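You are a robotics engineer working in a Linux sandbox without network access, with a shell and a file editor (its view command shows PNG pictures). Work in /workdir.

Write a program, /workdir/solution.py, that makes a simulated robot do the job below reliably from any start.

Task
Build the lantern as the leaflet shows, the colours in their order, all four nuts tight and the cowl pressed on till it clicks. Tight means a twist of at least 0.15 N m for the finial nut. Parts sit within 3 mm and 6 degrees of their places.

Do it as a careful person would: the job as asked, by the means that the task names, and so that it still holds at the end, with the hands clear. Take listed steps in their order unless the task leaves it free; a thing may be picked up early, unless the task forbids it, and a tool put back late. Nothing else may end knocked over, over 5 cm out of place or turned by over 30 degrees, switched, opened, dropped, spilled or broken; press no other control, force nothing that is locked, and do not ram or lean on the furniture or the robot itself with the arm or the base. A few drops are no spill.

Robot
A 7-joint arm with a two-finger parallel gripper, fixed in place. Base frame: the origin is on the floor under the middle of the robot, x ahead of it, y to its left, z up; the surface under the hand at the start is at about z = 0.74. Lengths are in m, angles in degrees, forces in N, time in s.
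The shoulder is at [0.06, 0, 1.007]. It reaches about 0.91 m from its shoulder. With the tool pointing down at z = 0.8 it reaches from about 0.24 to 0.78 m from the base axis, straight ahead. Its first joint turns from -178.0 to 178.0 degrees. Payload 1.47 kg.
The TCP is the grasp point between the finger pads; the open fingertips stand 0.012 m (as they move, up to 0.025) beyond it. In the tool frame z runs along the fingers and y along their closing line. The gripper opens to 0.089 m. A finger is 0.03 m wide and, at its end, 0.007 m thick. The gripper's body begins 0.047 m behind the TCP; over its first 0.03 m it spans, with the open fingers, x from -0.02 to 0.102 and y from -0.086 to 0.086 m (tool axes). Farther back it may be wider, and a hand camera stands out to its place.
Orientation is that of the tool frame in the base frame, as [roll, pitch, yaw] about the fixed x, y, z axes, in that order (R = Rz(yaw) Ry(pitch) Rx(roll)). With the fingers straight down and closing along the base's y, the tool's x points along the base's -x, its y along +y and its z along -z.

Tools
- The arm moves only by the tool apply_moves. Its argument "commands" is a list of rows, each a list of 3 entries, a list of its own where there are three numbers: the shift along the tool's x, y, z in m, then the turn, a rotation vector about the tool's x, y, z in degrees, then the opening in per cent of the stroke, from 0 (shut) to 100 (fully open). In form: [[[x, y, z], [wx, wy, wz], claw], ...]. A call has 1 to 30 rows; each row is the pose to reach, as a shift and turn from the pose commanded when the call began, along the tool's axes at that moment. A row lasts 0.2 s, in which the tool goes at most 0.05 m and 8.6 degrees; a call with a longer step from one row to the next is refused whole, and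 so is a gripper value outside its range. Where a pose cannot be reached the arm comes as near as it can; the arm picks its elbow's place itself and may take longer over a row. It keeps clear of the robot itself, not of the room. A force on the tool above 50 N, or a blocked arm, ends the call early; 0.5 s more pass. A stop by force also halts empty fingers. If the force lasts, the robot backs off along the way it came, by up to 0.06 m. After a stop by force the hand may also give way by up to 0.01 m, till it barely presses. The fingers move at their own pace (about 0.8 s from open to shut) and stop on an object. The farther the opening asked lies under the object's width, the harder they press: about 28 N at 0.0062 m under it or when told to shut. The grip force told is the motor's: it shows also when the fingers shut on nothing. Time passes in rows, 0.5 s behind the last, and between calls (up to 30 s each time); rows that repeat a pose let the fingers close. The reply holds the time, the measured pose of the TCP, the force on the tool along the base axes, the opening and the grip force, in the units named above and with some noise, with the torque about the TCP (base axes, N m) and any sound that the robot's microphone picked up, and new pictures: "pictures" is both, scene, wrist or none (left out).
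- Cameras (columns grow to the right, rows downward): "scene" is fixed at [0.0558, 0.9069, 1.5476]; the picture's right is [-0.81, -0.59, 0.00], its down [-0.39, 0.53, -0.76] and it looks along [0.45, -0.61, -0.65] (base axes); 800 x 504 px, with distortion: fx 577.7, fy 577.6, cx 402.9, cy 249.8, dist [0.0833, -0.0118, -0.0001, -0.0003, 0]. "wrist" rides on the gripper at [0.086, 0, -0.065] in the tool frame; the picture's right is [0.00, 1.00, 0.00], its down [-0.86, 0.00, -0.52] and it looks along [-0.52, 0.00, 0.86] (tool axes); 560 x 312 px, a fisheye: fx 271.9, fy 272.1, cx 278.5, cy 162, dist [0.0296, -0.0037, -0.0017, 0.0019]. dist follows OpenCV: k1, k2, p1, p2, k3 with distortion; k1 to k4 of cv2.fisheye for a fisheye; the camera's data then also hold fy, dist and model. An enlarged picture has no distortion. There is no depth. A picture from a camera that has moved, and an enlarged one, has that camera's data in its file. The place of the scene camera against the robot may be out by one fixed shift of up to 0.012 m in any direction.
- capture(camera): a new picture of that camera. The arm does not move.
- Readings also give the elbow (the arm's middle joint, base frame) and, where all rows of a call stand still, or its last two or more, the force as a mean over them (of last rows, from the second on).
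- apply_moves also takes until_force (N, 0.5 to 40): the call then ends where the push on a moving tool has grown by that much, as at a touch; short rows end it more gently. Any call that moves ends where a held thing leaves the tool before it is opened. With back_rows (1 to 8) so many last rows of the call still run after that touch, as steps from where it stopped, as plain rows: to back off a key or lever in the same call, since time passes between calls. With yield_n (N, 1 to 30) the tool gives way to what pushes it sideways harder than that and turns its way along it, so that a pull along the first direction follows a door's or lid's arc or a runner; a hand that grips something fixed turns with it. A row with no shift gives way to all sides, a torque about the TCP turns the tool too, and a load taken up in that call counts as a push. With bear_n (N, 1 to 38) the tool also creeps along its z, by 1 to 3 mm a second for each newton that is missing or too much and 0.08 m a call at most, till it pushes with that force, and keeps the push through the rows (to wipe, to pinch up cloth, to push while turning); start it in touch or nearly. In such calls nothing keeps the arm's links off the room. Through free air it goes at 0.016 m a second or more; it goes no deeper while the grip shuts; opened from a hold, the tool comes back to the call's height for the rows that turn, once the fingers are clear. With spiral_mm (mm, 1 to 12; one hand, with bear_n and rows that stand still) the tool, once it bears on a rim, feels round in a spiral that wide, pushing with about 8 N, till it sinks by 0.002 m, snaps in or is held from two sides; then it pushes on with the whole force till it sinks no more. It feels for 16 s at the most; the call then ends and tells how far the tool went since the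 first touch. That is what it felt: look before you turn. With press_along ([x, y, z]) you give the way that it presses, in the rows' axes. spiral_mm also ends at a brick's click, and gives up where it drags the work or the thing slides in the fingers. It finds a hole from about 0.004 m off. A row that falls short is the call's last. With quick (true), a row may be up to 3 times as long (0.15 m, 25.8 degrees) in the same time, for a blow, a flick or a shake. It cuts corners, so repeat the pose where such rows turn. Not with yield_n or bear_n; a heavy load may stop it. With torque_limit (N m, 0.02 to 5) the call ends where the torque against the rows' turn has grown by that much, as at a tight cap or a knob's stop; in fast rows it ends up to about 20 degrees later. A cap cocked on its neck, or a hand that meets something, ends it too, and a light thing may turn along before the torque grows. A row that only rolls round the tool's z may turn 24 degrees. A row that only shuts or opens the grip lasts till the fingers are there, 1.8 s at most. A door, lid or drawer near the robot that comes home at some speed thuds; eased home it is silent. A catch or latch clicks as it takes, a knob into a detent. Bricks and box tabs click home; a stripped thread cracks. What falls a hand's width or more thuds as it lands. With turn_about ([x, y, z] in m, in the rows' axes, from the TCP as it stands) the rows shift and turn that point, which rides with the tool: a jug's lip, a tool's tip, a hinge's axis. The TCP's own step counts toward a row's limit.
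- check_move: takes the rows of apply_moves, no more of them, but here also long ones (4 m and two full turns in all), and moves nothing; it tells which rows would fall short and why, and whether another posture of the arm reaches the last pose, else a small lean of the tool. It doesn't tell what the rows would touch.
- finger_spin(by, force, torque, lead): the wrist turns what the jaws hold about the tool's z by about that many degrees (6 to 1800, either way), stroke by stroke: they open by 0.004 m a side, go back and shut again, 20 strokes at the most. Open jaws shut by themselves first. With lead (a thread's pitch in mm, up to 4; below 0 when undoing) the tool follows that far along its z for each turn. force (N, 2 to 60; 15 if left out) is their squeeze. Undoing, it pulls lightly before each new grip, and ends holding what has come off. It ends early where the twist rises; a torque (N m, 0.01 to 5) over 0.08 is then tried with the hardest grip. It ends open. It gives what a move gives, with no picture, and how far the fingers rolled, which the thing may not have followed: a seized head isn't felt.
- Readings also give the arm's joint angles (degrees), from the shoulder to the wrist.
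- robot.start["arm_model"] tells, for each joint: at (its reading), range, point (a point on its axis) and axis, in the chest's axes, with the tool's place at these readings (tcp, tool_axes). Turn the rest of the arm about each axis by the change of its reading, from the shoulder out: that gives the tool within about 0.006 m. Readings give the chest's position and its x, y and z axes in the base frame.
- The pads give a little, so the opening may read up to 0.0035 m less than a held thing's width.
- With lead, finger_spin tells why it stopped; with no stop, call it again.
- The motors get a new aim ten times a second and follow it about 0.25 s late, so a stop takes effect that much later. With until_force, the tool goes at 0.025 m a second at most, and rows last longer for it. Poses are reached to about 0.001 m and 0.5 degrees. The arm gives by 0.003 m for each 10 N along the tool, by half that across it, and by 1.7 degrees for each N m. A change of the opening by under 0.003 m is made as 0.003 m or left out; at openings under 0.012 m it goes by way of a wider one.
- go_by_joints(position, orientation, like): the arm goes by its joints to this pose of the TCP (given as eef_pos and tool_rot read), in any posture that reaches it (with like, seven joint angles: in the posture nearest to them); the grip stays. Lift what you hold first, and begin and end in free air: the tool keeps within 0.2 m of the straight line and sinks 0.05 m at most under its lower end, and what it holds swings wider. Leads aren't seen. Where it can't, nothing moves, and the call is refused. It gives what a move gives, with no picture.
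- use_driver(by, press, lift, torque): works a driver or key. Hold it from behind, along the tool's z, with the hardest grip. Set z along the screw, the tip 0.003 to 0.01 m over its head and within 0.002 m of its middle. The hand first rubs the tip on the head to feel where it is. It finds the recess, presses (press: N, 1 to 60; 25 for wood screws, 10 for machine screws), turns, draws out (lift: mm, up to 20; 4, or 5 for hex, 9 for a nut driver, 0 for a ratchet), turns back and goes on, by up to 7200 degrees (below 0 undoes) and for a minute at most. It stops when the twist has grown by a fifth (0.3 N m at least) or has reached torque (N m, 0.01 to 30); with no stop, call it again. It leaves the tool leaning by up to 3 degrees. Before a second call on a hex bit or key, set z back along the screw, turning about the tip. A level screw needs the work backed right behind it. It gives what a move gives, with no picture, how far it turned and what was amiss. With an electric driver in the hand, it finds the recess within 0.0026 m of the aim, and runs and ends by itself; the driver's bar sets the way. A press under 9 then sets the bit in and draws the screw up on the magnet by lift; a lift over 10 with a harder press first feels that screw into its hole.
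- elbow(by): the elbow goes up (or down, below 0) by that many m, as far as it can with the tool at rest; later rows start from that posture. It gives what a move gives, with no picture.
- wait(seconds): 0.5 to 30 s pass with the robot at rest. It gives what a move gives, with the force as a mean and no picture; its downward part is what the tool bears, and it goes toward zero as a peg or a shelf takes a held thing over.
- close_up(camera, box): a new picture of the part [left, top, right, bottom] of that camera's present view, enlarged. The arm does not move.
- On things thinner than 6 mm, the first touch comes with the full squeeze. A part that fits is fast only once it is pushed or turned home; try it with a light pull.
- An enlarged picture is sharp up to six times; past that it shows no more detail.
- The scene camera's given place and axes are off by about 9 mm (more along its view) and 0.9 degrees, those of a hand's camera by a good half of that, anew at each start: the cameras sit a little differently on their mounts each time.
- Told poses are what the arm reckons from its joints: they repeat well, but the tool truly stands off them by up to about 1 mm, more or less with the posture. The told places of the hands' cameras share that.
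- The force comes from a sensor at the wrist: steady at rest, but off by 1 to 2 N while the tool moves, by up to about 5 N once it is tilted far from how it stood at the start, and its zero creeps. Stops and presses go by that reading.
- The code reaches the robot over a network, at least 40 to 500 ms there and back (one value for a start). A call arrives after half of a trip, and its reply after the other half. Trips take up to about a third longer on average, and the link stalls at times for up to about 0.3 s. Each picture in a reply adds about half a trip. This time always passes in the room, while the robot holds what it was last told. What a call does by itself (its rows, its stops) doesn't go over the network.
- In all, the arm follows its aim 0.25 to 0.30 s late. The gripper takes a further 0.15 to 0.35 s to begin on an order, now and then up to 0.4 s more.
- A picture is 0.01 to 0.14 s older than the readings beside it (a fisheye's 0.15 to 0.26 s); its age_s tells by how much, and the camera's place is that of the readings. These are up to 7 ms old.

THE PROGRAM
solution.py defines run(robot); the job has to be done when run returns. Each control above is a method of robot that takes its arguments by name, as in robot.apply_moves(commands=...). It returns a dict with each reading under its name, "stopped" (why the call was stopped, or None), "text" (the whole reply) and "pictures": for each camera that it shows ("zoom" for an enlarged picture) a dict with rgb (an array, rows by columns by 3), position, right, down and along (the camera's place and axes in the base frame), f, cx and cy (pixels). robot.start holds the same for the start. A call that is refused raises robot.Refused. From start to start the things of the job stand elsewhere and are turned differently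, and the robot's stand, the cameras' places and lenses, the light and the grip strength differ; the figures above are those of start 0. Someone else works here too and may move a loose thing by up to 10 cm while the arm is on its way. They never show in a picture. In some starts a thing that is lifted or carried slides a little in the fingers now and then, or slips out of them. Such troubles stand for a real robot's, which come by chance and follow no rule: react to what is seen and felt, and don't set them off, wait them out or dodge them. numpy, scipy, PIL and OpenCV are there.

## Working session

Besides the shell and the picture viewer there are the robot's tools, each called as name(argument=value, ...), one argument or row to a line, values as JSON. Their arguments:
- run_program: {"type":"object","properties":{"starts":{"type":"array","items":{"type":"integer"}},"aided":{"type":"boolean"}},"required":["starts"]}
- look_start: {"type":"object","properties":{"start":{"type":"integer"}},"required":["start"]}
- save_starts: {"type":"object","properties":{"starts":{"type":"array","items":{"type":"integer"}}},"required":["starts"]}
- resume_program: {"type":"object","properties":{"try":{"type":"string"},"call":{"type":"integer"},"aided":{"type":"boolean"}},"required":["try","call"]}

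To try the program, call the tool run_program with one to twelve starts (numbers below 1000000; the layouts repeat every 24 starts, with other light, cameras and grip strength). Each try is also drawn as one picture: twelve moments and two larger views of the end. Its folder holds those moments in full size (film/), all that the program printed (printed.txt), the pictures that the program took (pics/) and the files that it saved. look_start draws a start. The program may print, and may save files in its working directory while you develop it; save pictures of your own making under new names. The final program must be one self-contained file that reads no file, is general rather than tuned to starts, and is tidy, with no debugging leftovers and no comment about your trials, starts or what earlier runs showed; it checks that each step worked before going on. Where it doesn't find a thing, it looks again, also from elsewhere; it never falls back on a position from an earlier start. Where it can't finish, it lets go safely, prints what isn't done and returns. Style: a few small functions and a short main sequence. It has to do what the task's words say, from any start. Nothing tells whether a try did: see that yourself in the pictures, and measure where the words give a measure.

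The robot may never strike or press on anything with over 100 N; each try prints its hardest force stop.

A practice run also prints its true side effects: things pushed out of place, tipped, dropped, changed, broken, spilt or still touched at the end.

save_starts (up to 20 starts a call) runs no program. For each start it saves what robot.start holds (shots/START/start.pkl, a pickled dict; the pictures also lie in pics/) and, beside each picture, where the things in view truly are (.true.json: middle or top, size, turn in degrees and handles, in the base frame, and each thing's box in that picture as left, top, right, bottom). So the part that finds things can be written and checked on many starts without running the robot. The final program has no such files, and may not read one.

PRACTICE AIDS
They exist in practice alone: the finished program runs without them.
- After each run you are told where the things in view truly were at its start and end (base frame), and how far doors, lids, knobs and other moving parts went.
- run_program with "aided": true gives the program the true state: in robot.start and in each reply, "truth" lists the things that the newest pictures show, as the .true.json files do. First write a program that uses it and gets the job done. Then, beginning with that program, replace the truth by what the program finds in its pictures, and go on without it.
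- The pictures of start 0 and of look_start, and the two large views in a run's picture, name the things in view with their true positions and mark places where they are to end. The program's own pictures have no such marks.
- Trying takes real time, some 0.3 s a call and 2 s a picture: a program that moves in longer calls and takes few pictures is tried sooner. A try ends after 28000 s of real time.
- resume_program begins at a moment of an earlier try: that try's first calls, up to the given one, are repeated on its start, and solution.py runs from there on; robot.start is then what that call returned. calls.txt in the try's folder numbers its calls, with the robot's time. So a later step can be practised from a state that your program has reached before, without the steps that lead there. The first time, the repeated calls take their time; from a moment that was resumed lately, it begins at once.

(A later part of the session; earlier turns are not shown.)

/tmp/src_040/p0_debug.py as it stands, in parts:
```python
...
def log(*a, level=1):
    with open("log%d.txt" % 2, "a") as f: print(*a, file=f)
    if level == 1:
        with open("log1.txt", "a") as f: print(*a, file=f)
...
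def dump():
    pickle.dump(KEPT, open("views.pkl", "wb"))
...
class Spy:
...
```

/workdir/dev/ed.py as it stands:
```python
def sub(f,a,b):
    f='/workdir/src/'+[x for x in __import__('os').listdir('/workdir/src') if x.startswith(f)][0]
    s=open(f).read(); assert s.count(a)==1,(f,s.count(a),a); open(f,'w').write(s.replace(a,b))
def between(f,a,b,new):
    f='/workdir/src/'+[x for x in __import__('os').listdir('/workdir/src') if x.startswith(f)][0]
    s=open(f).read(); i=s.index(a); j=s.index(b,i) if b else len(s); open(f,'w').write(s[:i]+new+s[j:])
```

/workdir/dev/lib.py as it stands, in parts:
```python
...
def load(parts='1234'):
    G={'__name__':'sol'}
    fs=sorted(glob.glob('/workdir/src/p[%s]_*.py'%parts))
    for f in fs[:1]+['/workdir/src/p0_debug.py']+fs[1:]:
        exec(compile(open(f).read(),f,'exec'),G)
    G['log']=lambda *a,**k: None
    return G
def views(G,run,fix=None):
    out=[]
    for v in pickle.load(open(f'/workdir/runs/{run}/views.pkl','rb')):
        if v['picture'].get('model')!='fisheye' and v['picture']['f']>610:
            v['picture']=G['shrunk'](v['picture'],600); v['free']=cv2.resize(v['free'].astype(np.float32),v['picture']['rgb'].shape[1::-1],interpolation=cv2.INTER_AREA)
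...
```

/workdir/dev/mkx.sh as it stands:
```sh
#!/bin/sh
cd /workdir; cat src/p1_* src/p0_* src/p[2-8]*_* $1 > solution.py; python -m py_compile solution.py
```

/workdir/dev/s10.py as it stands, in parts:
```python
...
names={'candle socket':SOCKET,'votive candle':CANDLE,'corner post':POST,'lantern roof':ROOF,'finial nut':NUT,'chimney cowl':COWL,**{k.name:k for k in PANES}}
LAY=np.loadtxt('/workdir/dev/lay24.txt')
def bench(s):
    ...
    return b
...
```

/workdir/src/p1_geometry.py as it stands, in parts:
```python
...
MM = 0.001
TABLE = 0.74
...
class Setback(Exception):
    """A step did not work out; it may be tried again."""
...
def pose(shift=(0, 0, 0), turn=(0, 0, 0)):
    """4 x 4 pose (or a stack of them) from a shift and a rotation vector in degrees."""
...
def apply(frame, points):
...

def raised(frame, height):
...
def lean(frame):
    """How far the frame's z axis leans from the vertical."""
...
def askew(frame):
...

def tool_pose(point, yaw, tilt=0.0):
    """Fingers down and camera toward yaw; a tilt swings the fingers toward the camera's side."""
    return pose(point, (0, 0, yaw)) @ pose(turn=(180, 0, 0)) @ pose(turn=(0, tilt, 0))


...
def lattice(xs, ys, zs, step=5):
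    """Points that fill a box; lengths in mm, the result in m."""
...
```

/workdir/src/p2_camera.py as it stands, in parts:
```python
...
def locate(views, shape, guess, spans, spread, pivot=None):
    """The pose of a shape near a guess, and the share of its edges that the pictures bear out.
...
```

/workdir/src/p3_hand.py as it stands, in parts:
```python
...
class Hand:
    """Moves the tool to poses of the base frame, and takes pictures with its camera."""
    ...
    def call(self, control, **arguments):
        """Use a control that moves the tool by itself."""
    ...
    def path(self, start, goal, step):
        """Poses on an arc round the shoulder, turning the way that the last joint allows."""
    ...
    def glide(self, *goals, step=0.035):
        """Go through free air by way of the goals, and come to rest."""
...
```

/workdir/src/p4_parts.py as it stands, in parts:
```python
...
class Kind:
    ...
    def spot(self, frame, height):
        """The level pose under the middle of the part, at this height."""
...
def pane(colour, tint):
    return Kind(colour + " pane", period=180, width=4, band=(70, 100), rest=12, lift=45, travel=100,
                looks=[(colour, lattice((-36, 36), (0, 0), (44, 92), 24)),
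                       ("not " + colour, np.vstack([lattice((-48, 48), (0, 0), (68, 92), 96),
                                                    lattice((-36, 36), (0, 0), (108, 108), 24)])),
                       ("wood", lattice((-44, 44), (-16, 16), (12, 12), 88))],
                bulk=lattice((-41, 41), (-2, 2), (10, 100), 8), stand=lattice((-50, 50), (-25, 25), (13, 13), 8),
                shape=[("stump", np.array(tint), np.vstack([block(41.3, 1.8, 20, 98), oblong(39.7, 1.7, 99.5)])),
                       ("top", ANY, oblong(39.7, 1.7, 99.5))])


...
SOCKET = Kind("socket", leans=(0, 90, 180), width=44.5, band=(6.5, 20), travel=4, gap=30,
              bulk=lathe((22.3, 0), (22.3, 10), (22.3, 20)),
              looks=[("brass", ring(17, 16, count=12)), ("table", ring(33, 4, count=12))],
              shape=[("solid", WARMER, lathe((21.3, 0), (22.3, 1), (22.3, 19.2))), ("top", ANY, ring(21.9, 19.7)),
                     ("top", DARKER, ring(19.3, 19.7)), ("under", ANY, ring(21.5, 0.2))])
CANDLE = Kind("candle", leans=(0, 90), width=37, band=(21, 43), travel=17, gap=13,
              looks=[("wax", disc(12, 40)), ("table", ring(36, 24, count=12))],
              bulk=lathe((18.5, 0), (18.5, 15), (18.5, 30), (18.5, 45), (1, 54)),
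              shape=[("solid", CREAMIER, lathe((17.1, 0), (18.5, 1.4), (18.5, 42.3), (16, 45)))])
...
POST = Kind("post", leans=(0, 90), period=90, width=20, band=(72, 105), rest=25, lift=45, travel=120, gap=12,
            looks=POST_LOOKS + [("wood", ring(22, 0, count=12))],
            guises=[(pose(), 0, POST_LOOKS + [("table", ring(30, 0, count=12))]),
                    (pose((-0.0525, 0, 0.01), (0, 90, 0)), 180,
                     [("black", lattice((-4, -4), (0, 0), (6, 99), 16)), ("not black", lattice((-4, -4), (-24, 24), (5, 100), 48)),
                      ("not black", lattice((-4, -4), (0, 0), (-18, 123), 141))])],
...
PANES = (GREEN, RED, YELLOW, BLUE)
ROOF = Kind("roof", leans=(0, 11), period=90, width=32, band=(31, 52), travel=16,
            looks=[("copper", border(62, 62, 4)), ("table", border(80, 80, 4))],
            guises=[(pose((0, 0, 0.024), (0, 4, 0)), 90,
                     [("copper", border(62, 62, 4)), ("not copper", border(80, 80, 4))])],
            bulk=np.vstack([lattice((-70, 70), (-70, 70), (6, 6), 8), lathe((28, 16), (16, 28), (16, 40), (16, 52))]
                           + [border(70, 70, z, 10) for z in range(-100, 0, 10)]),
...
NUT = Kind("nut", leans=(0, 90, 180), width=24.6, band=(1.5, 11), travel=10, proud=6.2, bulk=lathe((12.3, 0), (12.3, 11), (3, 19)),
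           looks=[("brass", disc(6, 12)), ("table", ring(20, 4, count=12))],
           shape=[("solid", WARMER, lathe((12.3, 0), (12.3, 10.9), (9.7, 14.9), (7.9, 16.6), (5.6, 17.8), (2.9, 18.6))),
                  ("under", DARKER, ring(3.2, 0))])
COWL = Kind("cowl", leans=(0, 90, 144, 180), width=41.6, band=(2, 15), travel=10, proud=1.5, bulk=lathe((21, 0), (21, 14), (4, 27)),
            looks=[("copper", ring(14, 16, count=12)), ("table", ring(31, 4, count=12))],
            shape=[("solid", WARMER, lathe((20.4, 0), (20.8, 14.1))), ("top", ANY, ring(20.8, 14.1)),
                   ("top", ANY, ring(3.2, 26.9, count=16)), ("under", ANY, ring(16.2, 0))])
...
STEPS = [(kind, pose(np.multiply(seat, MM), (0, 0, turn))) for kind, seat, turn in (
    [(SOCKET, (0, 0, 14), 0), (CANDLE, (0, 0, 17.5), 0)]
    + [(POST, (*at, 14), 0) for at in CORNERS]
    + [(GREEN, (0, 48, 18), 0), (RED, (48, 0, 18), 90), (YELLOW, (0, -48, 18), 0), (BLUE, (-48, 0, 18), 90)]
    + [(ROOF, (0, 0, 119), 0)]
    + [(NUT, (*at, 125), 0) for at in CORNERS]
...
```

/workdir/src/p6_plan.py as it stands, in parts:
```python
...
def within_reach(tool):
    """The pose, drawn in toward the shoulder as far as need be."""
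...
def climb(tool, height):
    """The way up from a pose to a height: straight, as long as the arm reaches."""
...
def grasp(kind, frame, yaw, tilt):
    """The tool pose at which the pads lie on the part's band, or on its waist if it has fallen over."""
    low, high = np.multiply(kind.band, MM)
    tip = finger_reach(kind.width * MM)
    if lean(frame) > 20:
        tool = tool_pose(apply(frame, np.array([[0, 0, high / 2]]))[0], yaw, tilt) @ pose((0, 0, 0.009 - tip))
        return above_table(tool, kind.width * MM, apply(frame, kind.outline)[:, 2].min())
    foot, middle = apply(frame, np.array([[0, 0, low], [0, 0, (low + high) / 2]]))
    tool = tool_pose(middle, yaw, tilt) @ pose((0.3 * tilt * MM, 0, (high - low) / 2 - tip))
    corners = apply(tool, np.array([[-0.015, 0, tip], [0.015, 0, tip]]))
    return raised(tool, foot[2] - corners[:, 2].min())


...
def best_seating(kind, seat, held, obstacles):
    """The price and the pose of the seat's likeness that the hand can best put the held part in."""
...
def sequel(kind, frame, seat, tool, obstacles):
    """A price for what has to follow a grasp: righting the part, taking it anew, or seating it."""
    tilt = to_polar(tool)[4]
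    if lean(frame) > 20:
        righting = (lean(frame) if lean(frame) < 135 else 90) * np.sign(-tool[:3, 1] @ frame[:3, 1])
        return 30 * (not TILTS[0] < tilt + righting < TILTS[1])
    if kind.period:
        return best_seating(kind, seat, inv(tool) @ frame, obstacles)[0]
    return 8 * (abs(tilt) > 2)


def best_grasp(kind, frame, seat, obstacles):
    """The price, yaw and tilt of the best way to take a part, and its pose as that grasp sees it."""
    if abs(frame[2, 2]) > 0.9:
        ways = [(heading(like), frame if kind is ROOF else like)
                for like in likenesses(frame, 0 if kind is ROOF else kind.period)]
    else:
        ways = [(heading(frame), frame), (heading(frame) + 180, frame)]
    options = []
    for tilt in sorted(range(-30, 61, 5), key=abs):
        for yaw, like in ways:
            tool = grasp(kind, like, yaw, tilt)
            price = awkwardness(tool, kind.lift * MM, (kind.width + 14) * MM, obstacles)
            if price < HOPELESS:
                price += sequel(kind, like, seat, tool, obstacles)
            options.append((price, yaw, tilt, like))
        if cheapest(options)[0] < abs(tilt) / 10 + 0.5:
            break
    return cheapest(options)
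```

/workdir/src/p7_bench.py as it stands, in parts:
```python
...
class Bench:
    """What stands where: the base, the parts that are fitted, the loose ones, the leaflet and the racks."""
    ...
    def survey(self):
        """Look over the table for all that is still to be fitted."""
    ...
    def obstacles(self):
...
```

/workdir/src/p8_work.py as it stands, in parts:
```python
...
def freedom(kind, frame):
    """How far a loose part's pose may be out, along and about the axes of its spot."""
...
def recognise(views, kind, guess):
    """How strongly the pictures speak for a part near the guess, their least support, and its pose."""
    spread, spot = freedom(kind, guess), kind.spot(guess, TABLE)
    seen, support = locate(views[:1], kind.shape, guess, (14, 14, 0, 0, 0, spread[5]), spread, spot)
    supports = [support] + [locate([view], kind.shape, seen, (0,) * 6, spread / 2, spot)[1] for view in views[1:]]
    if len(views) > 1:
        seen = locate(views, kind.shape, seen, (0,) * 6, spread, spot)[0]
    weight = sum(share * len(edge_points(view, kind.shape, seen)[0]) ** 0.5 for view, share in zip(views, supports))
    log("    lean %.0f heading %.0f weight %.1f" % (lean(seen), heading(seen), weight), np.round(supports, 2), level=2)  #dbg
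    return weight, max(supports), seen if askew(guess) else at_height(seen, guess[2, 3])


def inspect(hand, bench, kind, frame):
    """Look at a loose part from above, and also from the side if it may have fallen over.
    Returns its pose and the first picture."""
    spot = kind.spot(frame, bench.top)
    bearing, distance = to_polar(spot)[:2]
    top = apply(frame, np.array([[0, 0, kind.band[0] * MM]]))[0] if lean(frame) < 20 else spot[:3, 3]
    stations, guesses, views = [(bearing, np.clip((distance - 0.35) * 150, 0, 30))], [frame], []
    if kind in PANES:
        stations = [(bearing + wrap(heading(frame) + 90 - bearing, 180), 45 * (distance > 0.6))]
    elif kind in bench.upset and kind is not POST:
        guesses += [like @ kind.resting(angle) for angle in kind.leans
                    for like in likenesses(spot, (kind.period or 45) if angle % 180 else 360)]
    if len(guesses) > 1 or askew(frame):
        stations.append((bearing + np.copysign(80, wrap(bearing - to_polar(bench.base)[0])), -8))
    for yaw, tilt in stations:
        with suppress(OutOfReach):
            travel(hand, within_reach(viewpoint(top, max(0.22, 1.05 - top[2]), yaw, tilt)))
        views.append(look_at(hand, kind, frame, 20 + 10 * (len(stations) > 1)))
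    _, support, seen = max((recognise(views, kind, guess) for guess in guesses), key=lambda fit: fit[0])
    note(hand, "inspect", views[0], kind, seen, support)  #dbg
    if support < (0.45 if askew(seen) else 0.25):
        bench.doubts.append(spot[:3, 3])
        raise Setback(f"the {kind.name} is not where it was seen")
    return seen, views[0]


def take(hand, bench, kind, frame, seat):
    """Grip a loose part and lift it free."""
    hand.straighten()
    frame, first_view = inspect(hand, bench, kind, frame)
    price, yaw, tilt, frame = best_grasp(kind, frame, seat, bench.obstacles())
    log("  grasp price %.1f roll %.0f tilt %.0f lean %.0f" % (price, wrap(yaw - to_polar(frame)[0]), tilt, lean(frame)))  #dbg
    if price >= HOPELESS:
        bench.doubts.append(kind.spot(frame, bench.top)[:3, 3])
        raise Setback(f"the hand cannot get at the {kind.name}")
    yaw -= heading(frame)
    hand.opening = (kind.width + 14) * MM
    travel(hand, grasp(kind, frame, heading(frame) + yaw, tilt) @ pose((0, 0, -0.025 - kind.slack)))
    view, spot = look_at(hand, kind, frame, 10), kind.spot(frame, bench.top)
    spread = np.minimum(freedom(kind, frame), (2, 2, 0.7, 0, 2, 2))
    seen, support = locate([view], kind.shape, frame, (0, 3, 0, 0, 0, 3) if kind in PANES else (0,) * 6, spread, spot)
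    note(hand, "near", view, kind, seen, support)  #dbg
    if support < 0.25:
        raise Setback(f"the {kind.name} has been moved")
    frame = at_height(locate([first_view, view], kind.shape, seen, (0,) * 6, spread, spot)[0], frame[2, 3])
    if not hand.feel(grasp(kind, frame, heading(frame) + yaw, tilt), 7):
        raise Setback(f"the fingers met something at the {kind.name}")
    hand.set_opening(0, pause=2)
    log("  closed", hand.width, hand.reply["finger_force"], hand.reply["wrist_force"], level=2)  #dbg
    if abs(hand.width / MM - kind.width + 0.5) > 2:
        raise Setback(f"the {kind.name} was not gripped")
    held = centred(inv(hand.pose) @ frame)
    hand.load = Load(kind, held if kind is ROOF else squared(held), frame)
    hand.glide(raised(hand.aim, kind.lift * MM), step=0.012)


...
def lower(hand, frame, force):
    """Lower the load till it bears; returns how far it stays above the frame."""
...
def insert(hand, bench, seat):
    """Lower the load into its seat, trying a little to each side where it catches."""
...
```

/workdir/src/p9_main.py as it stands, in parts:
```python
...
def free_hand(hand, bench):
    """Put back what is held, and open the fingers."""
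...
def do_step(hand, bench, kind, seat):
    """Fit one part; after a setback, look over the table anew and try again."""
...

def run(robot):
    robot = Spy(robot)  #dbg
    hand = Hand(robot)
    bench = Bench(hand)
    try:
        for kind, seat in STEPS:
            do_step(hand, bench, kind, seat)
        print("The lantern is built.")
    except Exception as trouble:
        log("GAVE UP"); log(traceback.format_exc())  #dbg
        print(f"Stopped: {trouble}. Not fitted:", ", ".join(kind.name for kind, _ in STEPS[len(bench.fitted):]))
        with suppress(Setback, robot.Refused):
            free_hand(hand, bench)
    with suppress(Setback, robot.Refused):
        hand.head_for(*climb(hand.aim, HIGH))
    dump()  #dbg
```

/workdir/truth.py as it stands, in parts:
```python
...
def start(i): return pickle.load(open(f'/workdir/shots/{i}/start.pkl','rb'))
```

```bash
cd /workdir && cp /tmp/src_040/p2_camera.py src/p2_camera.py && cat > /tmp/e.py <<'E'
import sys; sys.path.insert(0,'/workdir/dev')
from ed import *
sub('p8','''    seen, support = locate([view], kind.shape, frame, (0, 3, 0, 0, 0, 3) if kind in PANES else (0,) * 6, spread, spot)
''','''    spans = np.array([0, 9, 0, 0, 0, 3]) * (kind in PANES)
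    seen, support = locate([view], kind.shape, frame, spans, np.maximum(spread, spans / 2), spot)
''')
sub('p8','''    if support < 0.25:
        raise Setback(f"the {kind.name} has been moved")''','''    if support < 0.2:
        raise Setback(f"the {kind.name} has been moved")''')
sub('p1','''def tool_pose(''','''def fallen(frame):
    return lean(frame) > 45


def tool_pose(''')
sub('p8','(0.45 if askew(seen) else 0.25)','(0.45 if fallen(seen) else 0.25)')
sub('p8','''    top = apply(frame, np.array([[0, 0, kind.band[0] * MM]]))[0] if lean(frame) < 20 else spot[:3, 3]''',
 '''    top = spot[:3, 3] if fallen(frame) else apply(frame, np.array([[0, 0, kind.band[0] * MM]]))[0]''')
sub('p8','''    spread, spot = freedom(kind, guess), kind.spot(guess, TABLE)
    seen, support = locate(views[:1], kind.shape, guess, (14, 14, 0, 0, 0, spread[5]), spread, spot)''',
'''    spread, spot, span = freedom(kind, guess), kind.spot(guess, TABLE), 30 if kind is ROOF else 14
    seen, support = locate(views[:1], kind.shape, guess, (span, span, 0, 0, 0, spread[5]), spread, spot)''')
sub('p6','''    if lean(frame) > 20:
        tool = tool_pose''','''    if fallen(frame):
        tool = tool_pose''')
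sub('p6','''    if lean(frame) > 20:
        righting''','''    if fallen(frame):
        righting''')
sub('p6','''    if kind.period:
        return best_seating''','''    if askew(frame):
        return 40 * abs(tool[:3, 1] @ frame[:3, 2])
    if kind.period:
        return best_seating''')
sub('p6','abs(frame[2, 2]) > 0.9:','abs(frame[2, 2]) > 0.85:')
sub('p4','leans=(0, 11)','leans=(0, 15)')
sub('p4','pose((0, 0, 0.024), (0, 4, 0))','pose((0, 0, 0.03), (0, 4, 0))')
sub('p4','stand=lattice((-50, 50), (-25, 25), (13, 13), 8)','stand=lattice((-50, 50), (-25, 25), (20, 20), 8)')
E
python /tmp/e.py && grep -n "lean(" src/p[3-9]* | grep -v dbg; cd dev; time python s10.py | tail -30 | cut -c1-200
```

```text
src/p6_plan.py:104:            if angle < lean(load.origin) + 20:
src/p6_plan.py:116:        righting = (lean(frame) if lean(frame) < 135 else 90) * np.sign(-tool[:3, 1] @ frame[:3, 1])
0: post d0.71 p4 r-2 t10 | post d0.71 p4 r3 t10 | post d0.72 p4 r8 t10 | post d0.73 p3 r12 t10 | roof d0.75 p3 r-1 t15 | cowl d0.38 p11 r136 t-15
1: roof d0.83 p11 r10 t40 | nut d0.64 p9 r-21 t-10 | cowl d0.39 p9 r-54 t10
2: roof d0.85 p17 r4 t50
3: roof d0.79 p5 r15 t25
4: post d0.69 p2 r-49 t5 | post d0.73 p4 r45 t20 | roof d0.73 p2 r-18 t10
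5: red  d0.73 p6 r58 t20 | roof d0.81 p6 r-13 t30 | nut d0.46 p12 r129 t-20
6: nut d0.33 p12 r-143 t-20 | nut d0.37 p10 r-20 t5
7: cand d0.72 p9 r1 t10 | roof d0.78 p4 r-2 t20 | nut d0.73 p9 r-3 t10
8: red  d0.69 p2 r68 t5 | roof d0.78 p4 r-12 t20 | nut d0.41 p10 r-43 t15 | nut d0.72 p9 r3 t5 | cowl d0.46 p11 r106 t-15
9: roof d0.73 p2 r-16 t10 | nut d0.38 p12 r134 t-20 | nut d0.63 p9 r-2 t-10
10: red  d0.70 p3 r59 t5 | roof d0.76 p4 r15 t20 | nut d0.53 p12 r-108 t-20 | nut d0.75 p10 r5 t15
11: red  d0.70 p2 r57 t5 | roof d0.79 p5 r19 t25 | nut d0.63 p17 r-60 t-20
12: post d0.67 p3 r-80 t10 | post d0.69 p2 r-75 t5 | post d0.71 p4 r19 t10 | post d0.73 p3 r24 t15 | red  d0.75 p13 r58 t30 | blue d0.71 p3 r56 t10 | roof d0.81 p7 r6 t30 | nut d0.56 p10 r-18 t15
13: roof d0.81 p7 r-7 t30 | nut d0.46 p11 r-96 t-20
14: roof d0.78 p5 r-6 t25
15: red  d0.77 p50 r65 t40!!! | blue d0.72 p5 r63 t20 | roof d0.79 p5 r21 t25 | nut d0.65 p9 r-49 t-10 | nut d0.74 p10 r-6 t15
16: red  d0.71 p3 r53 t10 | nut d0.77 p10 r7 t20
17: roof d0.83 p11 r4 t40 | nut d0.66 p15 r-52 t-10
18: gree d0.69 p1 r42 t5 | red  d0.76 p13 r47 t30 | blue d0.73 p4 r45 t15 | roof d0.80 p5 r-5 t25 | nut d0.63 p10 r-66 t-15
19: roof d0.76 p4 r-20 t20 | nut d0.59 p10 r-14 t-15
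20: sock d0.77 p10 r-6 t20 | red  d0.70 p4 r68 t10 | roof d0.78 p5 r-6 t20
21: sock d0.72 p9 r5 t5 | post d0.70 p3 r-46 t10 | post d0.74 p5 r-43 t20 | post d0.79 p8 r-40 t35 | nut d0.49 p10 r-36 t-20 | nut d0.81 p11 r-5 t30
22: post d0.70 p3 r1 t5 | post d0.71 p4 r6 t10 | post d0.72 p4 r11 t10 | post d0.73 p3 r16 t15 | red  d0.71 p3 r52 t10 | roof d0.83 p10 r15 t40 | nut d0.49 p10 r-70 t-15
23: red  d0.71 p6 r68 t15 | nut d0.39 p12 r138 t-15 | nut d0.50 p10 r-92 t-10
real	2m39.381s
user	4m6.915s
sys	0m47.607s
```

```bash
cd /workdir && cat > dev/e19.py <<'E'

real_insert = insert
DROPPED = set()
def print(*a): pass
def insert(hand, bench, seat):
    n = len(bench.fitted)
    if n in DROPPED or hand.load.kind not in KINDS: return real_insert(hand, bench, seat)
    DROPPED.add(n)
    kind = hand.load.kind
    _, seat = best_seating(kind, seat, hand.load.held, bench.obstacles())
    goal = raised(seat, kind.travel * MM + kind.slack + 0.003) @ inv(hand.load.held)
    height = TABLE + 0.19 + norm(hand.load.held[:3, 3])
    up, down = climb(hand.aim, height), climb(goal, height)[::-1]
    across = [within_reach(frame) for frame in hand.path(up[-1], down[0], 0.035)]
    k = int(RNG.uniform(0, 0.6) * len(across))
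    hand.glide(*up, *across[:max(k - 2, 0)])
    path = across[max(k - 2, 0):k + 2]
    rows = hand.rows(path); hand.opening = (kind.width + 8) * MM; later = hand.rows(path)
    hand.call("apply_moves", commands=rows[:1] + later[1:] + later[-1:] * 3)
    hand.load = None
    raise Setback("DROP %d/%d" % (k, len(across)))

def run(robot):
    global RNG
    robot = Spy(robot)
    hand = Hand(robot); bench = Bench(hand)
    RNG = np.random.default_rng(int(abs(robot.start["pictures"]["scene"]["f"]) * 100))
    for kind, seat in STEPS:
        n = len(bench.fitted)
        try:
            do_step(hand, bench, kind, seat); log("  DONE")
        except Exception as t:
            log("  LOST", t)
            if not isinstance(t, DeadEnd): log(traceback.format_exc())
            bench.fitted.append((kind, bench.base @ seat))
            try: free_hand(hand, bench); bench.survey()
            except Exception: pass
            if kind in (POST, ROOF): break
    dump()
KINDS = [SOCKET, CANDLE, POST, ROOF, NUT, COWL]
E
cat > dev/mky.sh <<'E'
#!/bin/sh
cd /workdir; python - $1 <<'P'
import sys
s=open('/workdir/src/p9_main.py').read()
open('/tmp/x.py','w').write(s[:s.index('def run(robot)')]+open(sys.argv[1]).read())
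P
dev/mkx.sh /tmp/x.py
E
chmod +x dev/mky.sh; dev/mky.sh dev/e19.py
cat > dev/drops.py <<'E'
import glob,re,sys
for d in sorted(glob.glob('runs/%s_*'%sys.argv[1])):
    print('==',d[5:]); cur=None
    for l in open(d+'/log1.txt').read().splitlines()+['END']:
        if re.match(r'^[A-Z ]+$',l) and not l.startswith(' '):
            if cur and (len(cur)>4 or 'DONE' not in cur or '-v' in sys.argv): print(' | '.join(cur))
            cur=[l.lower()]; first=True
        elif cur is None: pass
        elif l.startswith('SETBACK'): cur.append(re.sub(r'the |; .*| [\d.]+ (None|thud).*','',l[8:])[:50])
        elif l.startswith('  TRUTH') and first:
            first=False
            t=[(a,b) for a,b in re.findall(r"\[([-\d., ]+)\], (\d+)",l)]
            t=[x for x in t if x[1]!='0' or x[0].split(', ')[2] not in ('0.818','0.807','0.875','0.749')] or [('plain','')]
            cur.append(';'.join('%s %s'%x for x in t))
        elif l.startswith(('  DONE','  LOST')): cur.append(l.strip()[:4])
E
```

```text
(no output)
```

run_program(
  starts=[58,59,62,67],
  aided=true,
)

```text
start 58: the program crashed; ended at 0 s after 0 calls; force stops 0; side effects: none; picture: runs/043_start58/film.png
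truly, at the start (base frame, m): candle socket middle [0.424, 0.09, 0.75], turned 139.0 degrees; votive candle middle [0.549, -0.142, 0.767], turned -44.0 degrees; corner post middle [0.648, 0.031, 0.818], turned -89.0 degrees; blue pane middle [0.554, 0.435, 0.802], turned -82.0 degrees; corner post middle [0.648, -0.029, 0.818], turned -89.0 degrees; yellow pane middle [0.454, 0.421, 0.802], turned -82.0 degrees; corner post middle [0.649, -0.089, 0.818], turned -89.0 degrees; red pane middle [0.603, 0.441, 0.802], turned -82.0 degrees; corner post middle [0.65, -0.149, 0.818], turned -89.0 degrees; green pane middle [0.504, 0.428, 0.802], turned -82.0 degrees; lantern roof middle [0.467, 0.645, 0.766], turned -32.0 degrees; finial nut middle [0.571, 0.141, 0.749], turned -108.0 degrees; finial nut middle [0.756, 0.011, 0.749], turned 127.0 degrees; finial nut middle [0.403, 0.219, 0.749], turned -80.0 degrees; finial nut middle [0.769, 0.229, 0.749], turned -37.0 degrees; chimney cowl middle [0.501, -0.068, 0.753], turned -106.0 degrees
truly, at the end (base frame, m): candle socket middle [0.424, 0.09, 0.75], turned 139.0 degrees; votive candle middle [0.549, -0.142, 0.767], turned -44.0 degrees; corner post middle [0.648, 0.031, 0.818], turned -89.0 degrees; blue pane middle [0.554, 0.435, 0.802], turned -82.0 degrees; corner post middle [0.648, -0.029, 0.818], turned -89.0 degrees; yellow pane middle [0.454, 0.421, 0.802], turned -82.0 degrees; corner post middle [0.649, -0.089, 0.818], turned -89.0 degrees; red pane middle [0.603, 0.441, 0.802], turned -82.0 degrees; corner post middle [0.65, -0.149, 0.818], turned -89.0 degrees; green pane middle [0.504, 0.428, 0.802], turned -82.0 degrees; lantern roof middle [0.467, 0.645, 0.766], turned -32.0 degrees; finial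 nut middle [0.571, 0.141, 0.749], turned -108.0 degrees; finial nut middle [0.756, 0.011, 0.749], turned 127.0 degrees; finial nut middle [0.403, 0.219, 0.749], turned -80.0 degrees; finial nut middle [0.769, 0.229, 0.749], turned -37.0 degrees; chimney cowl middle [0.501, -0.068, 0.753], turned -106.0 degrees
Traceback (most recent call last):
  File "solution.py", line 1324, in run
    do_step(hand, bench, kind, seat); log("  DONE")
    ~~~~~~~^^^^^^^^^^^^^^^^^^^^^^^^^
  File "solution.py", line 1279, in do_step
    log(kind.name.upper())  #dbg
    ~~~^^^^^^^^^^^^^^^^^^^
  File "solution.py", line 127, in log
    with open("log%d.txt" % 2, "a") as f: print(*a, file=f)
                                          ~~~~~^^^^^^^^^^^^
TypeError: print() got an unexpected keyword argument 'file'

During handling of the above exception, another exception occurred:

Traceback (most recent call last):
  File "solution.py", line 1326, in run
    log("  LOST", t)
    ~~~^^^^^^^^^^^^^
  File "solution.py", line 127, in log
    with open("log%d.txt" % 2, "a") as f: print(*a, file=f)
                                          ~~~~~^^^^^^^^^^^^
TypeError: print() got an unexpected keyword argument 'file'

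start 59: the program crashed; ended at 0 s after 0 calls; force stops 0; side effects: none; picture: runs/043_start59/film.png
truly, at the start (base frame, m): candle socket middle [0.447, 0.051, 0.75], turned 7.0 degrees; votive candle middle [0.44, 0.113, 0.767], turned 11.0 degrees; corner post middle [0.701, 0.067, 0.818], turned -102.0 degrees; blue pane middle [0.578, 0.401, 0.802], turned -88.0 degrees; corner post middle [0.688, 0.008, 0.818], turned -102.0 degrees; yellow pane middle [0.478, 0.398, 0.802], turned -88.0 degrees; corner post middle [0.676, -0.051, 0.818], turned -102.0 degrees; red pane middle [0.628, 0.403, 0.802], turned -88.0 degrees; corner post middle [0.664, -0.11, 0.818], turned -102.0 degrees; green pane middle [0.528, 0.4, 0.802], turned -88.0 degrees; lantern roof middle [0.583, 0.588, 0.766], turned 52.0 degrees; finial nut middle [0.403, -0.023, 0.749], turned -101.0 degrees; finial nut middle [0.419, -0.192, 0.749], turned -124.0 degrees; finial nut middle [0.57, 0.092, 0.749], turned -67.0 degrees; finial nut middle [0.661, 0.175, 0.749], turned -134.0 degrees; chimney cowl middle [0.637, -0.209, 0.753], turned -13.0 degrees
truly, at the end (base frame, m): candle socket middle [0.447, 0.051, 0.75], turned 7.0 degrees; votive candle middle [0.44, 0.113, 0.767], turned 11.0 degrees; corner post middle [0.701, 0.067, 0.818], turned -102.0 degrees; blue pane middle [0.578, 0.401, 0.802], turned -88.0 degrees; corner post middle [0.688, 0.008, 0.818], turned -102.0 degrees; yellow pane middle [0.478, 0.398, 0.802], turned -88.0 degrees; corner post middle [0.676, -0.051, 0.818], turned -102.0 degrees; red pane middle [0.628, 0.403, 0.802], turned -88.0 degrees; corner post middle [0.664, -0.11, 0.818], turned -102.0 degrees; green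 pane middle [0.528, 0.4, 0.802], turned -88.0 degrees; lantern roof middle [0.583, 0.588, 0.766], turned 52.0 degrees; finial nut middle [0.403, -0.023, 0.749], turned -101.0 degrees; finial nut middle [0.419, -0.192, 0.749], turned -124.0 degrees; finial nut middle [0.57, 0.092, 0.749], turned -67.0 degrees; finial nut middle [0.661, 0.175, 0.749], turned -134.0 degrees; chimney cowl middle [0.637, -0.209, 0.753], turned -13.0 degrees
Traceback (most recent call last):
  File "solution.py", line 1324, in run
    do_step(hand, bench, kind, seat); log("  DONE")
    ~~~~~~~^^^^^^^^^^^^^^^^^^^^^^^^^
  File "solution.py", line 1279, in do_step
    log(kind.name.upper())  #dbg
    ~~~^^^^^^^^^^^^^^^^^^^
  File "solution.py", line 127, in log
    with open("log%d.txt" % 2, "a") as f: print(*a, file=f)
                                          ~~~~~^^^^^^^^^^^^
TypeError: print() got an unexpected keyword argument 'file'

During handling of the above exception, another exception occurred:

Traceback (most recent call last):
  File "solution.py", line 1326, in run
    log("  LOST", t)
    ~~~^^^^^^^^^^^^^
  File "solution.py", line 127, in log
    with open("log%d.txt" % 2, "a") as f: print(*a, file=f)
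                                          ~~~~~^^^^^^^^^^^^
TypeError: print() got an unexpected keyword argument 'file'

start 62: the program crashed; ended at 0 s after 0 calls; force stops 0; side effects: none; picture: runs/043_start62/film.png
truly, at the start (base frame, m): candle socket middle [0.333, 0.311, 0.75], turned -143.0 degrees; votive candle middle [0.329, 0.224, 0.767], turned -116.0 degrees; corner post middle [0.691, 0.132, 0.818], turned -89.0 degrees; blue pane middle [0.482, 0.424, 0.802], turned -87.0 degrees; corner post middle [0.692, 0.072, 0.818], turned -89.0 degrees; yellow pane middle [0.382, 0.419, 0.802], turned -87.0 degrees; corner post middle [0.692, 0.012, 0.818], turned -89.0 degrees; red pane middle [0.532, 0.427, 0.802], turned -87.0 degrees; corner post middle [0.693, -0.048, 0.818], turned -89.0 degrees; green pane middle [0.432, 0.421, 0.802], turned -87.0 degrees; lantern roof middle [0.484, 0.658, 0.766], turned -84.0 degrees; finial nut middle [0.625, -0.093, 0.749], turned -17.0 degrees; finial nut middle [0.525, -0.147, 0.749], turned 31.0 degrees; finial nut middle [0.505, -0.062, 0.749], turned 96.0 degrees; finial nut middle [0.426, 0.046, 0.749], turned -179.0 degrees; chimney cowl middle [0.425, -0.086, 0.753], turned -172.0 degrees
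truly, at the end (base frame, m): candle socket middle [0.333, 0.311, 0.75], turned -143.0 degrees; votive candle middle [0.329, 0.224, 0.767], turned -116.0 degrees; corner post middle [0.691, 0.132, 0.818], turned -89.0 degrees; blue pane middle [0.482, 0.424, 0.802], turned -87.0 degrees; corner post middle [0.692, 0.072, 0.818], turned -89.0 degrees; yellow pane middle [0.382, 0.419, 0.802], turned -87.0 degrees; corner post middle [0.692, 0.012, 0.818], turned -89.0 degrees; red pane middle [0.532, 0.427, 0.802], turned -87.0 degrees; corner post middle [0.693, -0.048, 0.818], turned -89.0 degrees; green pane middle [0.432, 0.421, 0.802], turned -87.0 degrees; lantern roof middle [0.484, 0.658, 0.766], turned -84.0 degrees; finial nut middle [0.625, -0.093, 0.749], turned -17.0 degrees; finial nut middle [0.525, -0.147, 0.749], turned 31.0 degrees; finial nut middle [0.505, -0.062, 0.749], turned 96.0 degrees; finial nut middle [0.426, 0.046, 0.749], turned -179.0 degrees; chimney cowl middle [0.425, -0.086, 0.753], turned -172.0 degrees
Traceback (most recent call last):
  File "solution.py", line 1324, in run
    do_step(hand, bench, kind, seat); log("  DONE")
    ~~~~~~~^^^^^^^^^^^^^^^^^^^^^^^^^
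  File "solution.py", line 1279, in do_step
    log(kind.name.upper())  #dbg
    ~~~^^^^^^^^^^^^^^^^^^^
  File "solution.py", line 127, in log
    with open("log%d.txt" % 2, "a") as f: print(*a, file=f)
                                          ~~~~~^^^^^^^^^^^^
TypeError: print() got an unexpected keyword argument 'file'

During handling of the above exception, another exception occurred:

Traceback (most recent call last):
  File "solution.py", line 1326, in run
    log("  LOST", t)
    ~~~^^^^^^^^^^^^^
  File "solution.py", line 127, in log
    with open("log%d.txt" % 2, "a") as f: print(*a, file=f)
                                          ~~~~~^^^^^^^^^^^^
TypeError: print() got an unexpected keyword argument 'file'

start 67: the program crashed; ended at 0 s after 0 calls; force stops 0; side effects: none; picture: runs/043_start67/film.png
truly, at the start (base frame, m): candle socket middle [0.364, 0.28, 0.75], turned -35.0 degrees; votive candle middle [0.413, 0.04, 0.767], turned -161.0 degrees; corner post middle [0.614, 0.113, 0.818], turned -102.0 degrees; blue pane middle [0.508, 0.439, 0.802], turned -76.0 degrees; corner post middle [0.602, 0.054, 0.818], turned -102.0 degrees; yellow pane middle [0.411, 0.414, 0.802], turned -76.0 degrees; corner post middle [0.59, -0.004, 0.818], turned -102.0 degrees; red pane middle [0.557, 0.451, 0.802], turned -76.0 degrees; corner post middle [0.578, -0.063, 0.818], turned -102.0 degrees; green pane middle [0.46, 0.427, 0.802], turned -76.0 degrees; lantern roof middle [0.495, 0.627, 0.766], turned -100.0 degrees; finial nut middle [0.312, -0.033, 0.749], turned 127.0 degrees; finial nut middle [0.623, 0.191, 0.749], turned -100.0 degrees; finial nut middle [0.532, -0.178, 0.749], turned 47.0 degrees; finial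 nut middle [0.692, -0.201, 0.749], turned 1.0 degrees; chimney cowl middle [0.444, -0.138, 0.753], turned 165.0 degrees
truly, at the end (base frame, m): candle socket middle [0.364, 0.28, 0.75], turned -35.0 degrees; votive candle middle [0.413, 0.04, 0.767], turned -161.0 degrees; corner post middle [0.614, 0.113, 0.818], turned -102.0 degrees; blue pane middle [0.508, 0.439, 0.802], turned -76.0 degrees; corner post middle [0.602, 0.054, 0.818], turned -102.0 degrees; yellow pane middle [0.411, 0.414, 0.802], turned -76.0 degrees; corner post middle [0.59, -0.004, 0.818], turned -102.0 degrees; red pane middle [0.557, 0.451, 0.802], turned -76.0 degrees; corner post middle [0.578, -0.063, 0.818], turned -102.0 degrees; green pane middle [0.46, 0.427, 0.802], turned -76.0 degrees; lantern roof middle [0.495, 0.627, 0.766], turned -100.0 degrees; finial nut middle [0.312, -0.033, 0.749], turned 127.0 degrees; finial nut middle [0.623, 0.191, 0.749], turned -100.0 degrees; finial nut middle [0.532, -0.178, 0.749], turned 47.0 degrees; finial nut middle [0.692, -0.201, 0.749], turned 1.0 degrees; chimney cowl middle [0.444, -0.138, 0.753], turned 165.0 degrees
Traceback (most recent call last):
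  File "solution.py", line 1324, in run
    do_step(hand, bench, kind, seat); log("  DONE")
    ~~~~~~~^^^^^^^^^^^^^^^^^^^^^^^^^
  File "solution.py", line 1279, in do_step
    log(kind.name.upper())  #dbg
    ~~~^^^^^^^^^^^^^^^^^^^
  File "solution.py", line 127, in log
    with open("log%d.txt" % 2, "a") as f: print(*a, file=f)
                                          ~~~~~^^^^^^^^^^^^
TypeError: print() got an unexpected keyword argument 'file'

During handling of the above exception, another exception occurred:

Traceback (most recent call last):
  File "solution.py", line 1326, in run
    log("  LOST", t)
    ~~~^^^^^^^^^^^^^
  File "solution.py", line 127, in log
    with open("log%d.txt" % 2, "a") as f: print(*a, file=f)
                                          ~~~~~^^^^^^^^^^^^
TypeError: print() got an unexpected keyword argument 'file'
```

```bash
cd /workdir && sed -i 's/^def print(\*a): pass/import builtins\ndef print(*a, **k):\n    if k: builtins.print(*a, **k)/' dev/e19.py && dev/mky.sh dev/e19.py && mkdir -p /tmp/t && cd /tmp/t && python -c "
import runpy; g=runpy.run_path('/workdir/solution.py'); g['log']('x'); print(open('log1.txt').read())"
```

```text
x
```

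run_program(
  starts=[58,59,62,67],
  aided=true,
)

```text
start 58: the program ran to its end; ended at 752 s after 406 calls; force stops 0; side effects: lantern post0 was dropped, not set down; lantern cup was dropped, not set down; lantern post2 was dropped, not set down; picture: runs/044_start58/film.png
truly, at the start (base frame, m): candle socket middle [0.424, 0.09, 0.75], turned 139.0 degrees; votive candle middle [0.549, -0.142, 0.767], turned -44.0 degrees; corner post middle [0.648, 0.031, 0.818], turned -89.0 degrees; blue pane middle [0.554, 0.435, 0.802], turned -82.0 degrees; corner post middle [0.648, -0.029, 0.818], turned -89.0 degrees; yellow pane middle [0.454, 0.421, 0.802], turned -82.0 degrees; corner post middle [0.649, -0.089, 0.818], turned -89.0 degrees; red pane middle [0.603, 0.441, 0.802], turned -82.0 degrees; corner post middle [0.65, -0.149, 0.818], turned -89.0 degrees; green pane middle [0.504, 0.428, 0.802], turned -82.0 degrees; lantern roof middle [0.467, 0.645, 0.766], turned -32.0 degrees; finial nut middle [0.571, 0.141, 0.749], turned -108.0 degrees; finial nut middle [0.756, 0.011, 0.749], turned 127.0 degrees; finial nut middle [0.403, 0.219, 0.749], turned -80.0 degrees; finial nut middle [0.769, 0.229, 0.749], turned -37.0 degrees; chimney cowl middle [0.501, -0.068, 0.753], turned -106.0 degrees
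truly, at the end (base frame, m): candle socket middle [0.551, 0.25, 0.764], turned 54.0 degrees; votive candle middle [0.55, 0.25, 0.785], turned 3.0 degrees; corner post middle [0.598, 0.202, 0.807], turned 180.0 degrees; blue pane middle [0.554, 0.435, 0.802], turned -82.0 degrees; corner post middle [0.598, 0.298, 0.807], turned 0.0 degrees; yellow pane middle [0.454, 0.421, 0.802], turned -82.0 degrees; corner post middle [0.699, 0.063, 0.75], turned -166.0 degrees; red pane middle [0.603, 0.441, 0.802], turned -82.0 degrees; corner post middle [0.502, 0.298, 0.807], turned -90.0 degrees; green pane middle [0.504, 0.428, 0.802], turned -82.0 degrees; lantern roof middle [0.467, 0.645, 0.766], turned -32.0 degrees; finial nut middle [0.571, 0.141, 0.749], turned -108.0 degrees; finial nut middle [0.756, 0.011, 0.749], turned 127.0 degrees; finial nut middle [0.403, 0.219, 0.749], turned -80.0 degrees; finial nut middle [0.769, 0.229, 0.749], turned -37.0 degrees; chimney cowl middle [0.501, -0.068, 0.753], turned -106.0 degrees

start 59: the program ran to its end; ended at 2586 s after 1102 calls; force stops 0; side effects: lantern nut1 on the floor; lantern cup was dropped, not set down; lantern post3 was dropped, not set down; lantern nut0 was dropped, not set down; lantern nut3 was dropped, not set down; lantern nut1 was dropped, not set down; picture: runs/044_start59/film.png
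truly, at the start (base frame, m): candle socket middle [0.447, 0.051, 0.75], turned 7.0 degrees; votive candle middle [0.44, 0.113, 0.767], turned 11.0 degrees; corner post middle [0.701, 0.067, 0.818], turned -102.0 degrees; blue pane middle [0.578, 0.401, 0.802], turned -88.0 degrees; corner post middle [0.688, 0.008, 0.818], turned -102.0 degrees; yellow pane middle [0.478, 0.398, 0.802], turned -88.0 degrees; corner post middle [0.676, -0.051, 0.818], turned -102.0 degrees; red pane middle [0.628, 0.403, 0.802], turned -88.0 degrees; corner post middle [0.664, -0.11, 0.818], turned -102.0 degrees; green pane middle [0.528, 0.4, 0.802], turned -88.0 degrees; lantern roof middle [0.583, 0.588, 0.766], turned 52.0 degrees; finial nut middle [0.403, -0.023, 0.749], turned -101.0 degrees; finial nut middle [0.419, -0.192, 0.749], turned -124.0 degrees; finial nut middle [0.57, 0.092, 0.749], turned -67.0 degrees; finial nut middle [0.661, 0.175, 0.749], turned -134.0 degrees; chimney cowl middle [0.637, -0.209, 0.753], turned -13.0 degrees
truly, at the end (base frame, m): corner post middle [0.502, 0.298, 0.807], turned 179.0 degrees; blue pane middle [0.654, 0.504, 0.742], turned 81.0 degrees; corner post middle [0.599, 0.202, 0.807], turned -180.0 degrees; yellow pane middle [0.55, 0.202, 0.809], turned -180.0 degrees; corner post middle [0.502, 0.202, 0.807], turned -180.0 degrees; lantern roof middle [0.55, 0.25, 0.885], turned 0.0 degrees; finial nut middle [0.598, 0.298, 0.875], turned -96.0 degrees; finial nut middle [0.598, 0.202, 0.875], turned -103.0 degrees; finial nut middle [0.502, 0.298, 0.875], turned -24.0 degrees; chimney cowl middle [0.55, 0.25, 0.915], turned -111.0 degrees; lantern base middle [0.55, 0.25, 0.807], turned -90.0 degrees; slotted block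 middle [0.561, 0.401, 0.756], turned -89.0 degrees; leaflet middle [0.838, 0.42, 0.873], turned -83.0 degrees; post block middle [0.682, -0.021, 0.77], turned -101.0 degrees

start 62: the program ran to its end; ended at 946 s after 496 calls; force stops 0; side effects: none; picture: runs/044_start62/film.png
truly, at the start (base frame, m): candle socket middle [0.333, 0.311, 0.75], turned -143.0 degrees; votive candle middle [0.329, 0.224, 0.767], turned -116.0 degrees; corner post middle [0.691, 0.132, 0.818], turned -89.0 degrees; blue pane middle [0.482, 0.424, 0.802], turned -87.0 degrees; corner post middle [0.692, 0.072, 0.818], turned -89.0 degrees; yellow pane middle [0.382, 0.419, 0.802], turned -87.0 degrees; corner post middle [0.692, 0.012, 0.818], turned -89.0 degrees; red pane middle [0.532, 0.427, 0.802], turned -87.0 degrees; corner post middle [0.693, -0.048, 0.818], turned -89.0 degrees; green pane middle [0.432, 0.421, 0.802], turned -87.0 degrees; lantern roof middle [0.484, 0.658, 0.766], turned -84.0 degrees; finial nut middle [0.625, -0.093, 0.749], turned -17.0 degrees; finial nut middle [0.525, -0.147, 0.749], turned 31.0 degrees; finial nut middle [0.505, -0.062, 0.749], turned 96.0 degrees; finial nut middle [0.426, 0.046, 0.749], turned -179.0 degrees; chimney cowl middle [0.425, -0.086, 0.753], turned -172.0 degrees
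truly, at the end (base frame, m): candle socket middle [0.451, 0.27, 0.769], turned -164.0 degrees; votive candle middle [0.5, 0.25, 0.781], turned 135.0 degrees; corner post middle [0.608, 0.174, 0.793], turned -102.0 degrees; blue pane middle [0.482, 0.424, 0.802], turned -87.0 degrees; corner post middle [0.548, 0.298, 0.807], turned -179.0 degrees; yellow pane middle [0.382, 0.419, 0.802], turned -87.0 degrees; corner post middle [0.671, -0.014, 0.775], turned -154.0 degrees; red pane middle [0.532, 0.427, 0.802], turned -87.0 degrees; corner post middle [0.694, -0.048, 0.818], turned -92.0 degrees; green pane middle [0.432, 0.421, 0.802], turned -87.0 degrees; lantern roof middle [0.484, 0.658, 0.766], turned -84.0 degrees; finial nut middle [0.625, -0.093, 0.749], turned -17.0 degrees; finial nut middle [0.525, -0.147, 0.749], turned 31.0 degrees; finial nut middle [0.505, -0.062, 0.749], turned 96.0 degrees; finial nut middle [0.426, 0.046, 0.749], turned -179.0 degrees; chimney cowl middle [0.425, -0.086, 0.753], turned -172.0 degrees

start 67: the program ran to its end; ended at 735 s after 430 calls; force stops 0; side effects: none; picture: runs/044_start67/film.png
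truly, at the start (base frame, m): candle socket middle [0.364, 0.28, 0.75], turned -35.0 degrees; votive candle middle [0.413, 0.04, 0.767], turned -161.0 degrees; corner post middle [0.614, 0.113, 0.818], turned -102.0 degrees; blue pane middle [0.508, 0.439, 0.802], turned -76.0 degrees; corner post middle [0.602, 0.054, 0.818], turned -102.0 degrees; yellow pane middle [0.411, 0.414, 0.802], turned -76.0 degrees; corner post middle [0.59, -0.004, 0.818], turned -102.0 degrees; red pane middle [0.557, 0.451, 0.802], turned -76.0 degrees; corner post middle [0.578, -0.063, 0.818], turned -102.0 degrees; green pane middle [0.46, 0.427, 0.802], turned -76.0 degrees; lantern roof middle [0.495, 0.627, 0.766], turned -100.0 degrees; finial nut middle [0.312, -0.033, 0.749], turned 127.0 degrees; finial nut middle [0.623, 0.191, 0.749], turned -100.0 degrees; finial nut middle [0.532, -0.178, 0.749], turned 47.0 degrees; finial nut middle [0.692, -0.201, 0.749], turned 1.0 degrees; chimney cowl middle [0.444, -0.138, 0.753], turned 165.0 degrees
truly, at the end (base frame, m): candle socket middle [0.405, 0.273, 0.757], turned -29.0 degrees; votive candle middle [0.5, 0.251, 0.781], turned -164.0 degrees; corner post middle [0.614, 0.113, 0.818], turned -102.0 degrees; blue pane middle [0.508, 0.439, 0.802], turned -76.0 degrees; corner post middle [0.602, 0.054, 0.818], turned -102.0 degrees; yellow pane middle [0.411, 0.414, 0.802], turned -76.0 degrees; corner post middle [0.59, -0.005, 0.818], turned -110.0 degrees; red pane middle [0.557, 0.451, 0.802], turned -76.0 degrees; corner post middle [0.568, -0.005, 0.775], turned -2.0 degrees; green pane middle [0.46, 0.427, 0.802], turned -76.0 degrees; lantern roof middle [0.495, 0.627, 0.766], turned -100.0 degrees;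 finial nut middle [0.312, -0.033, 0.749], turned 127.0 degrees; finial nut middle [0.623, 0.191, 0.749], turned -100.0 degrees; finial nut middle [0.532, -0.178, 0.749], turned 47.0 degrees; finial nut middle [0.692, -0.201, 0.749], turned 1.0 degrees; chimney cowl middle [0.444, -0.138, 0.753], turned 165.0 degrees
```

```bash
cd /workdir && python dev/drops.py 044 -v | cut -c1-330
```

```text
== 044_start58
socket | DROP 1/7 | 0.476, 0.152, 0.75 0 | DONE
candle | DROP 5/12 | 0.587, 0.076, 0.767 0 | DONE
post | DROP 3/13 | 0.647, 0.103, 0.793 0 | DONE
post | DROP 0/4 | 0.68, 0.174, 0.75 90 | DONE
post | DROP 4/13 | 0.699, 0.063, 0.75 90 | DONE
post | hand cannot get at post | 0.699, 0.063, 0.75 90 | hand cannot get at post | hand cannot get at post | hand cannot get at post | hand cannot get at post | hand cannot get at post | LOST
== 044_start59
socket | DROP 1/8 | 0.497, 0.111, 0.75 0 | DONE
candle | DROP 1/6 | 0.46, 0.061, 0.759 90 | DONE
post | DROP 7/13 | 0.754, 0.165, 0.75 90 | DONE
post | DROP 0/11 | 0.754, 0.165, 0.75 90 | DONE
post | DROP 0/10 | 0.595, 0.143, 0.75 90;0.754, 0.165, 0.75 90 | DONE
post | DROP 3/8 | 0.542, 0.067, 0.793 180 | DONE
green pane | DONE
red pane | DONE
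yellow pane | DONE
blue pane | blue pane does not go into its seat | 0.582, 0.377, 0.802 0 | blue pane does not go into its seat | blue pane does not go into its seat | blue pane is not where it was seen | blue pane is not where it was seen | blue pane is not where it was seen | LOST
roof | DROP 6/11 | 0.546, 0.402, 0.798 0 | DONE
nut | DROP 1/13 | 0.423, -0.023, 0.753 90 | DONE
nut | DROP 0/15 | 0.614, -0.161, 0.009 0 | DONE
nut | DROP 3/8 | 0.614, -0.161, 0.009 0 | DONE
nut | no nut was found | 0.614, -0.161, 0.009 0 | nut is not where it was seen | no nut was found | no nut was found | no nut was found | no nut was found | LOST
cowl | DROP 2/15 | 0.498, -0.142, 0.753 0 | DONE
== 044_start62
socket | socket has been moved | 0.381, 0.276, 0.75 0 | DROP 1/4 | socket is not where it was seen | socket is not where it was seen | socket is not where it was seen | socket is not where it was seen | LOST
candle | DROP 1/6 | 0.382, 0.245, 0.759 90 | DONE
post | DROP 0/13 | 0.671, -0.014, 0.775 90 | post is not where it was seen | post is not where it was seen | DONE
post | DROP 2/5 | 0.608, 0.174, 0.793 0;0.671, -0.014, 0.775 90 | post is not where it was seen | post is not where it was seen | post is not where it was seen | hand cannot get at post | hand cannot get at post | LOST
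== 044_start67
socket | DROP 0/6 | 0.405, 0.273, 0.757 21 | socket is not where it was seen | socket has been moved | socket is not where it was seen | socket is not where it was seen | socket is not where it was seen | LOST
candle | DROP 0/8 | 0.452, 0.149, 0.759 90 | candle is not where it was seen | DONE
post | DROP 3/12 | 0.568, -0.005, 0.775 90 | hand cannot get at post | post is not where it was seen | hand cannot get at post | post is not where it was seen | hand cannot get at post | LOST
```

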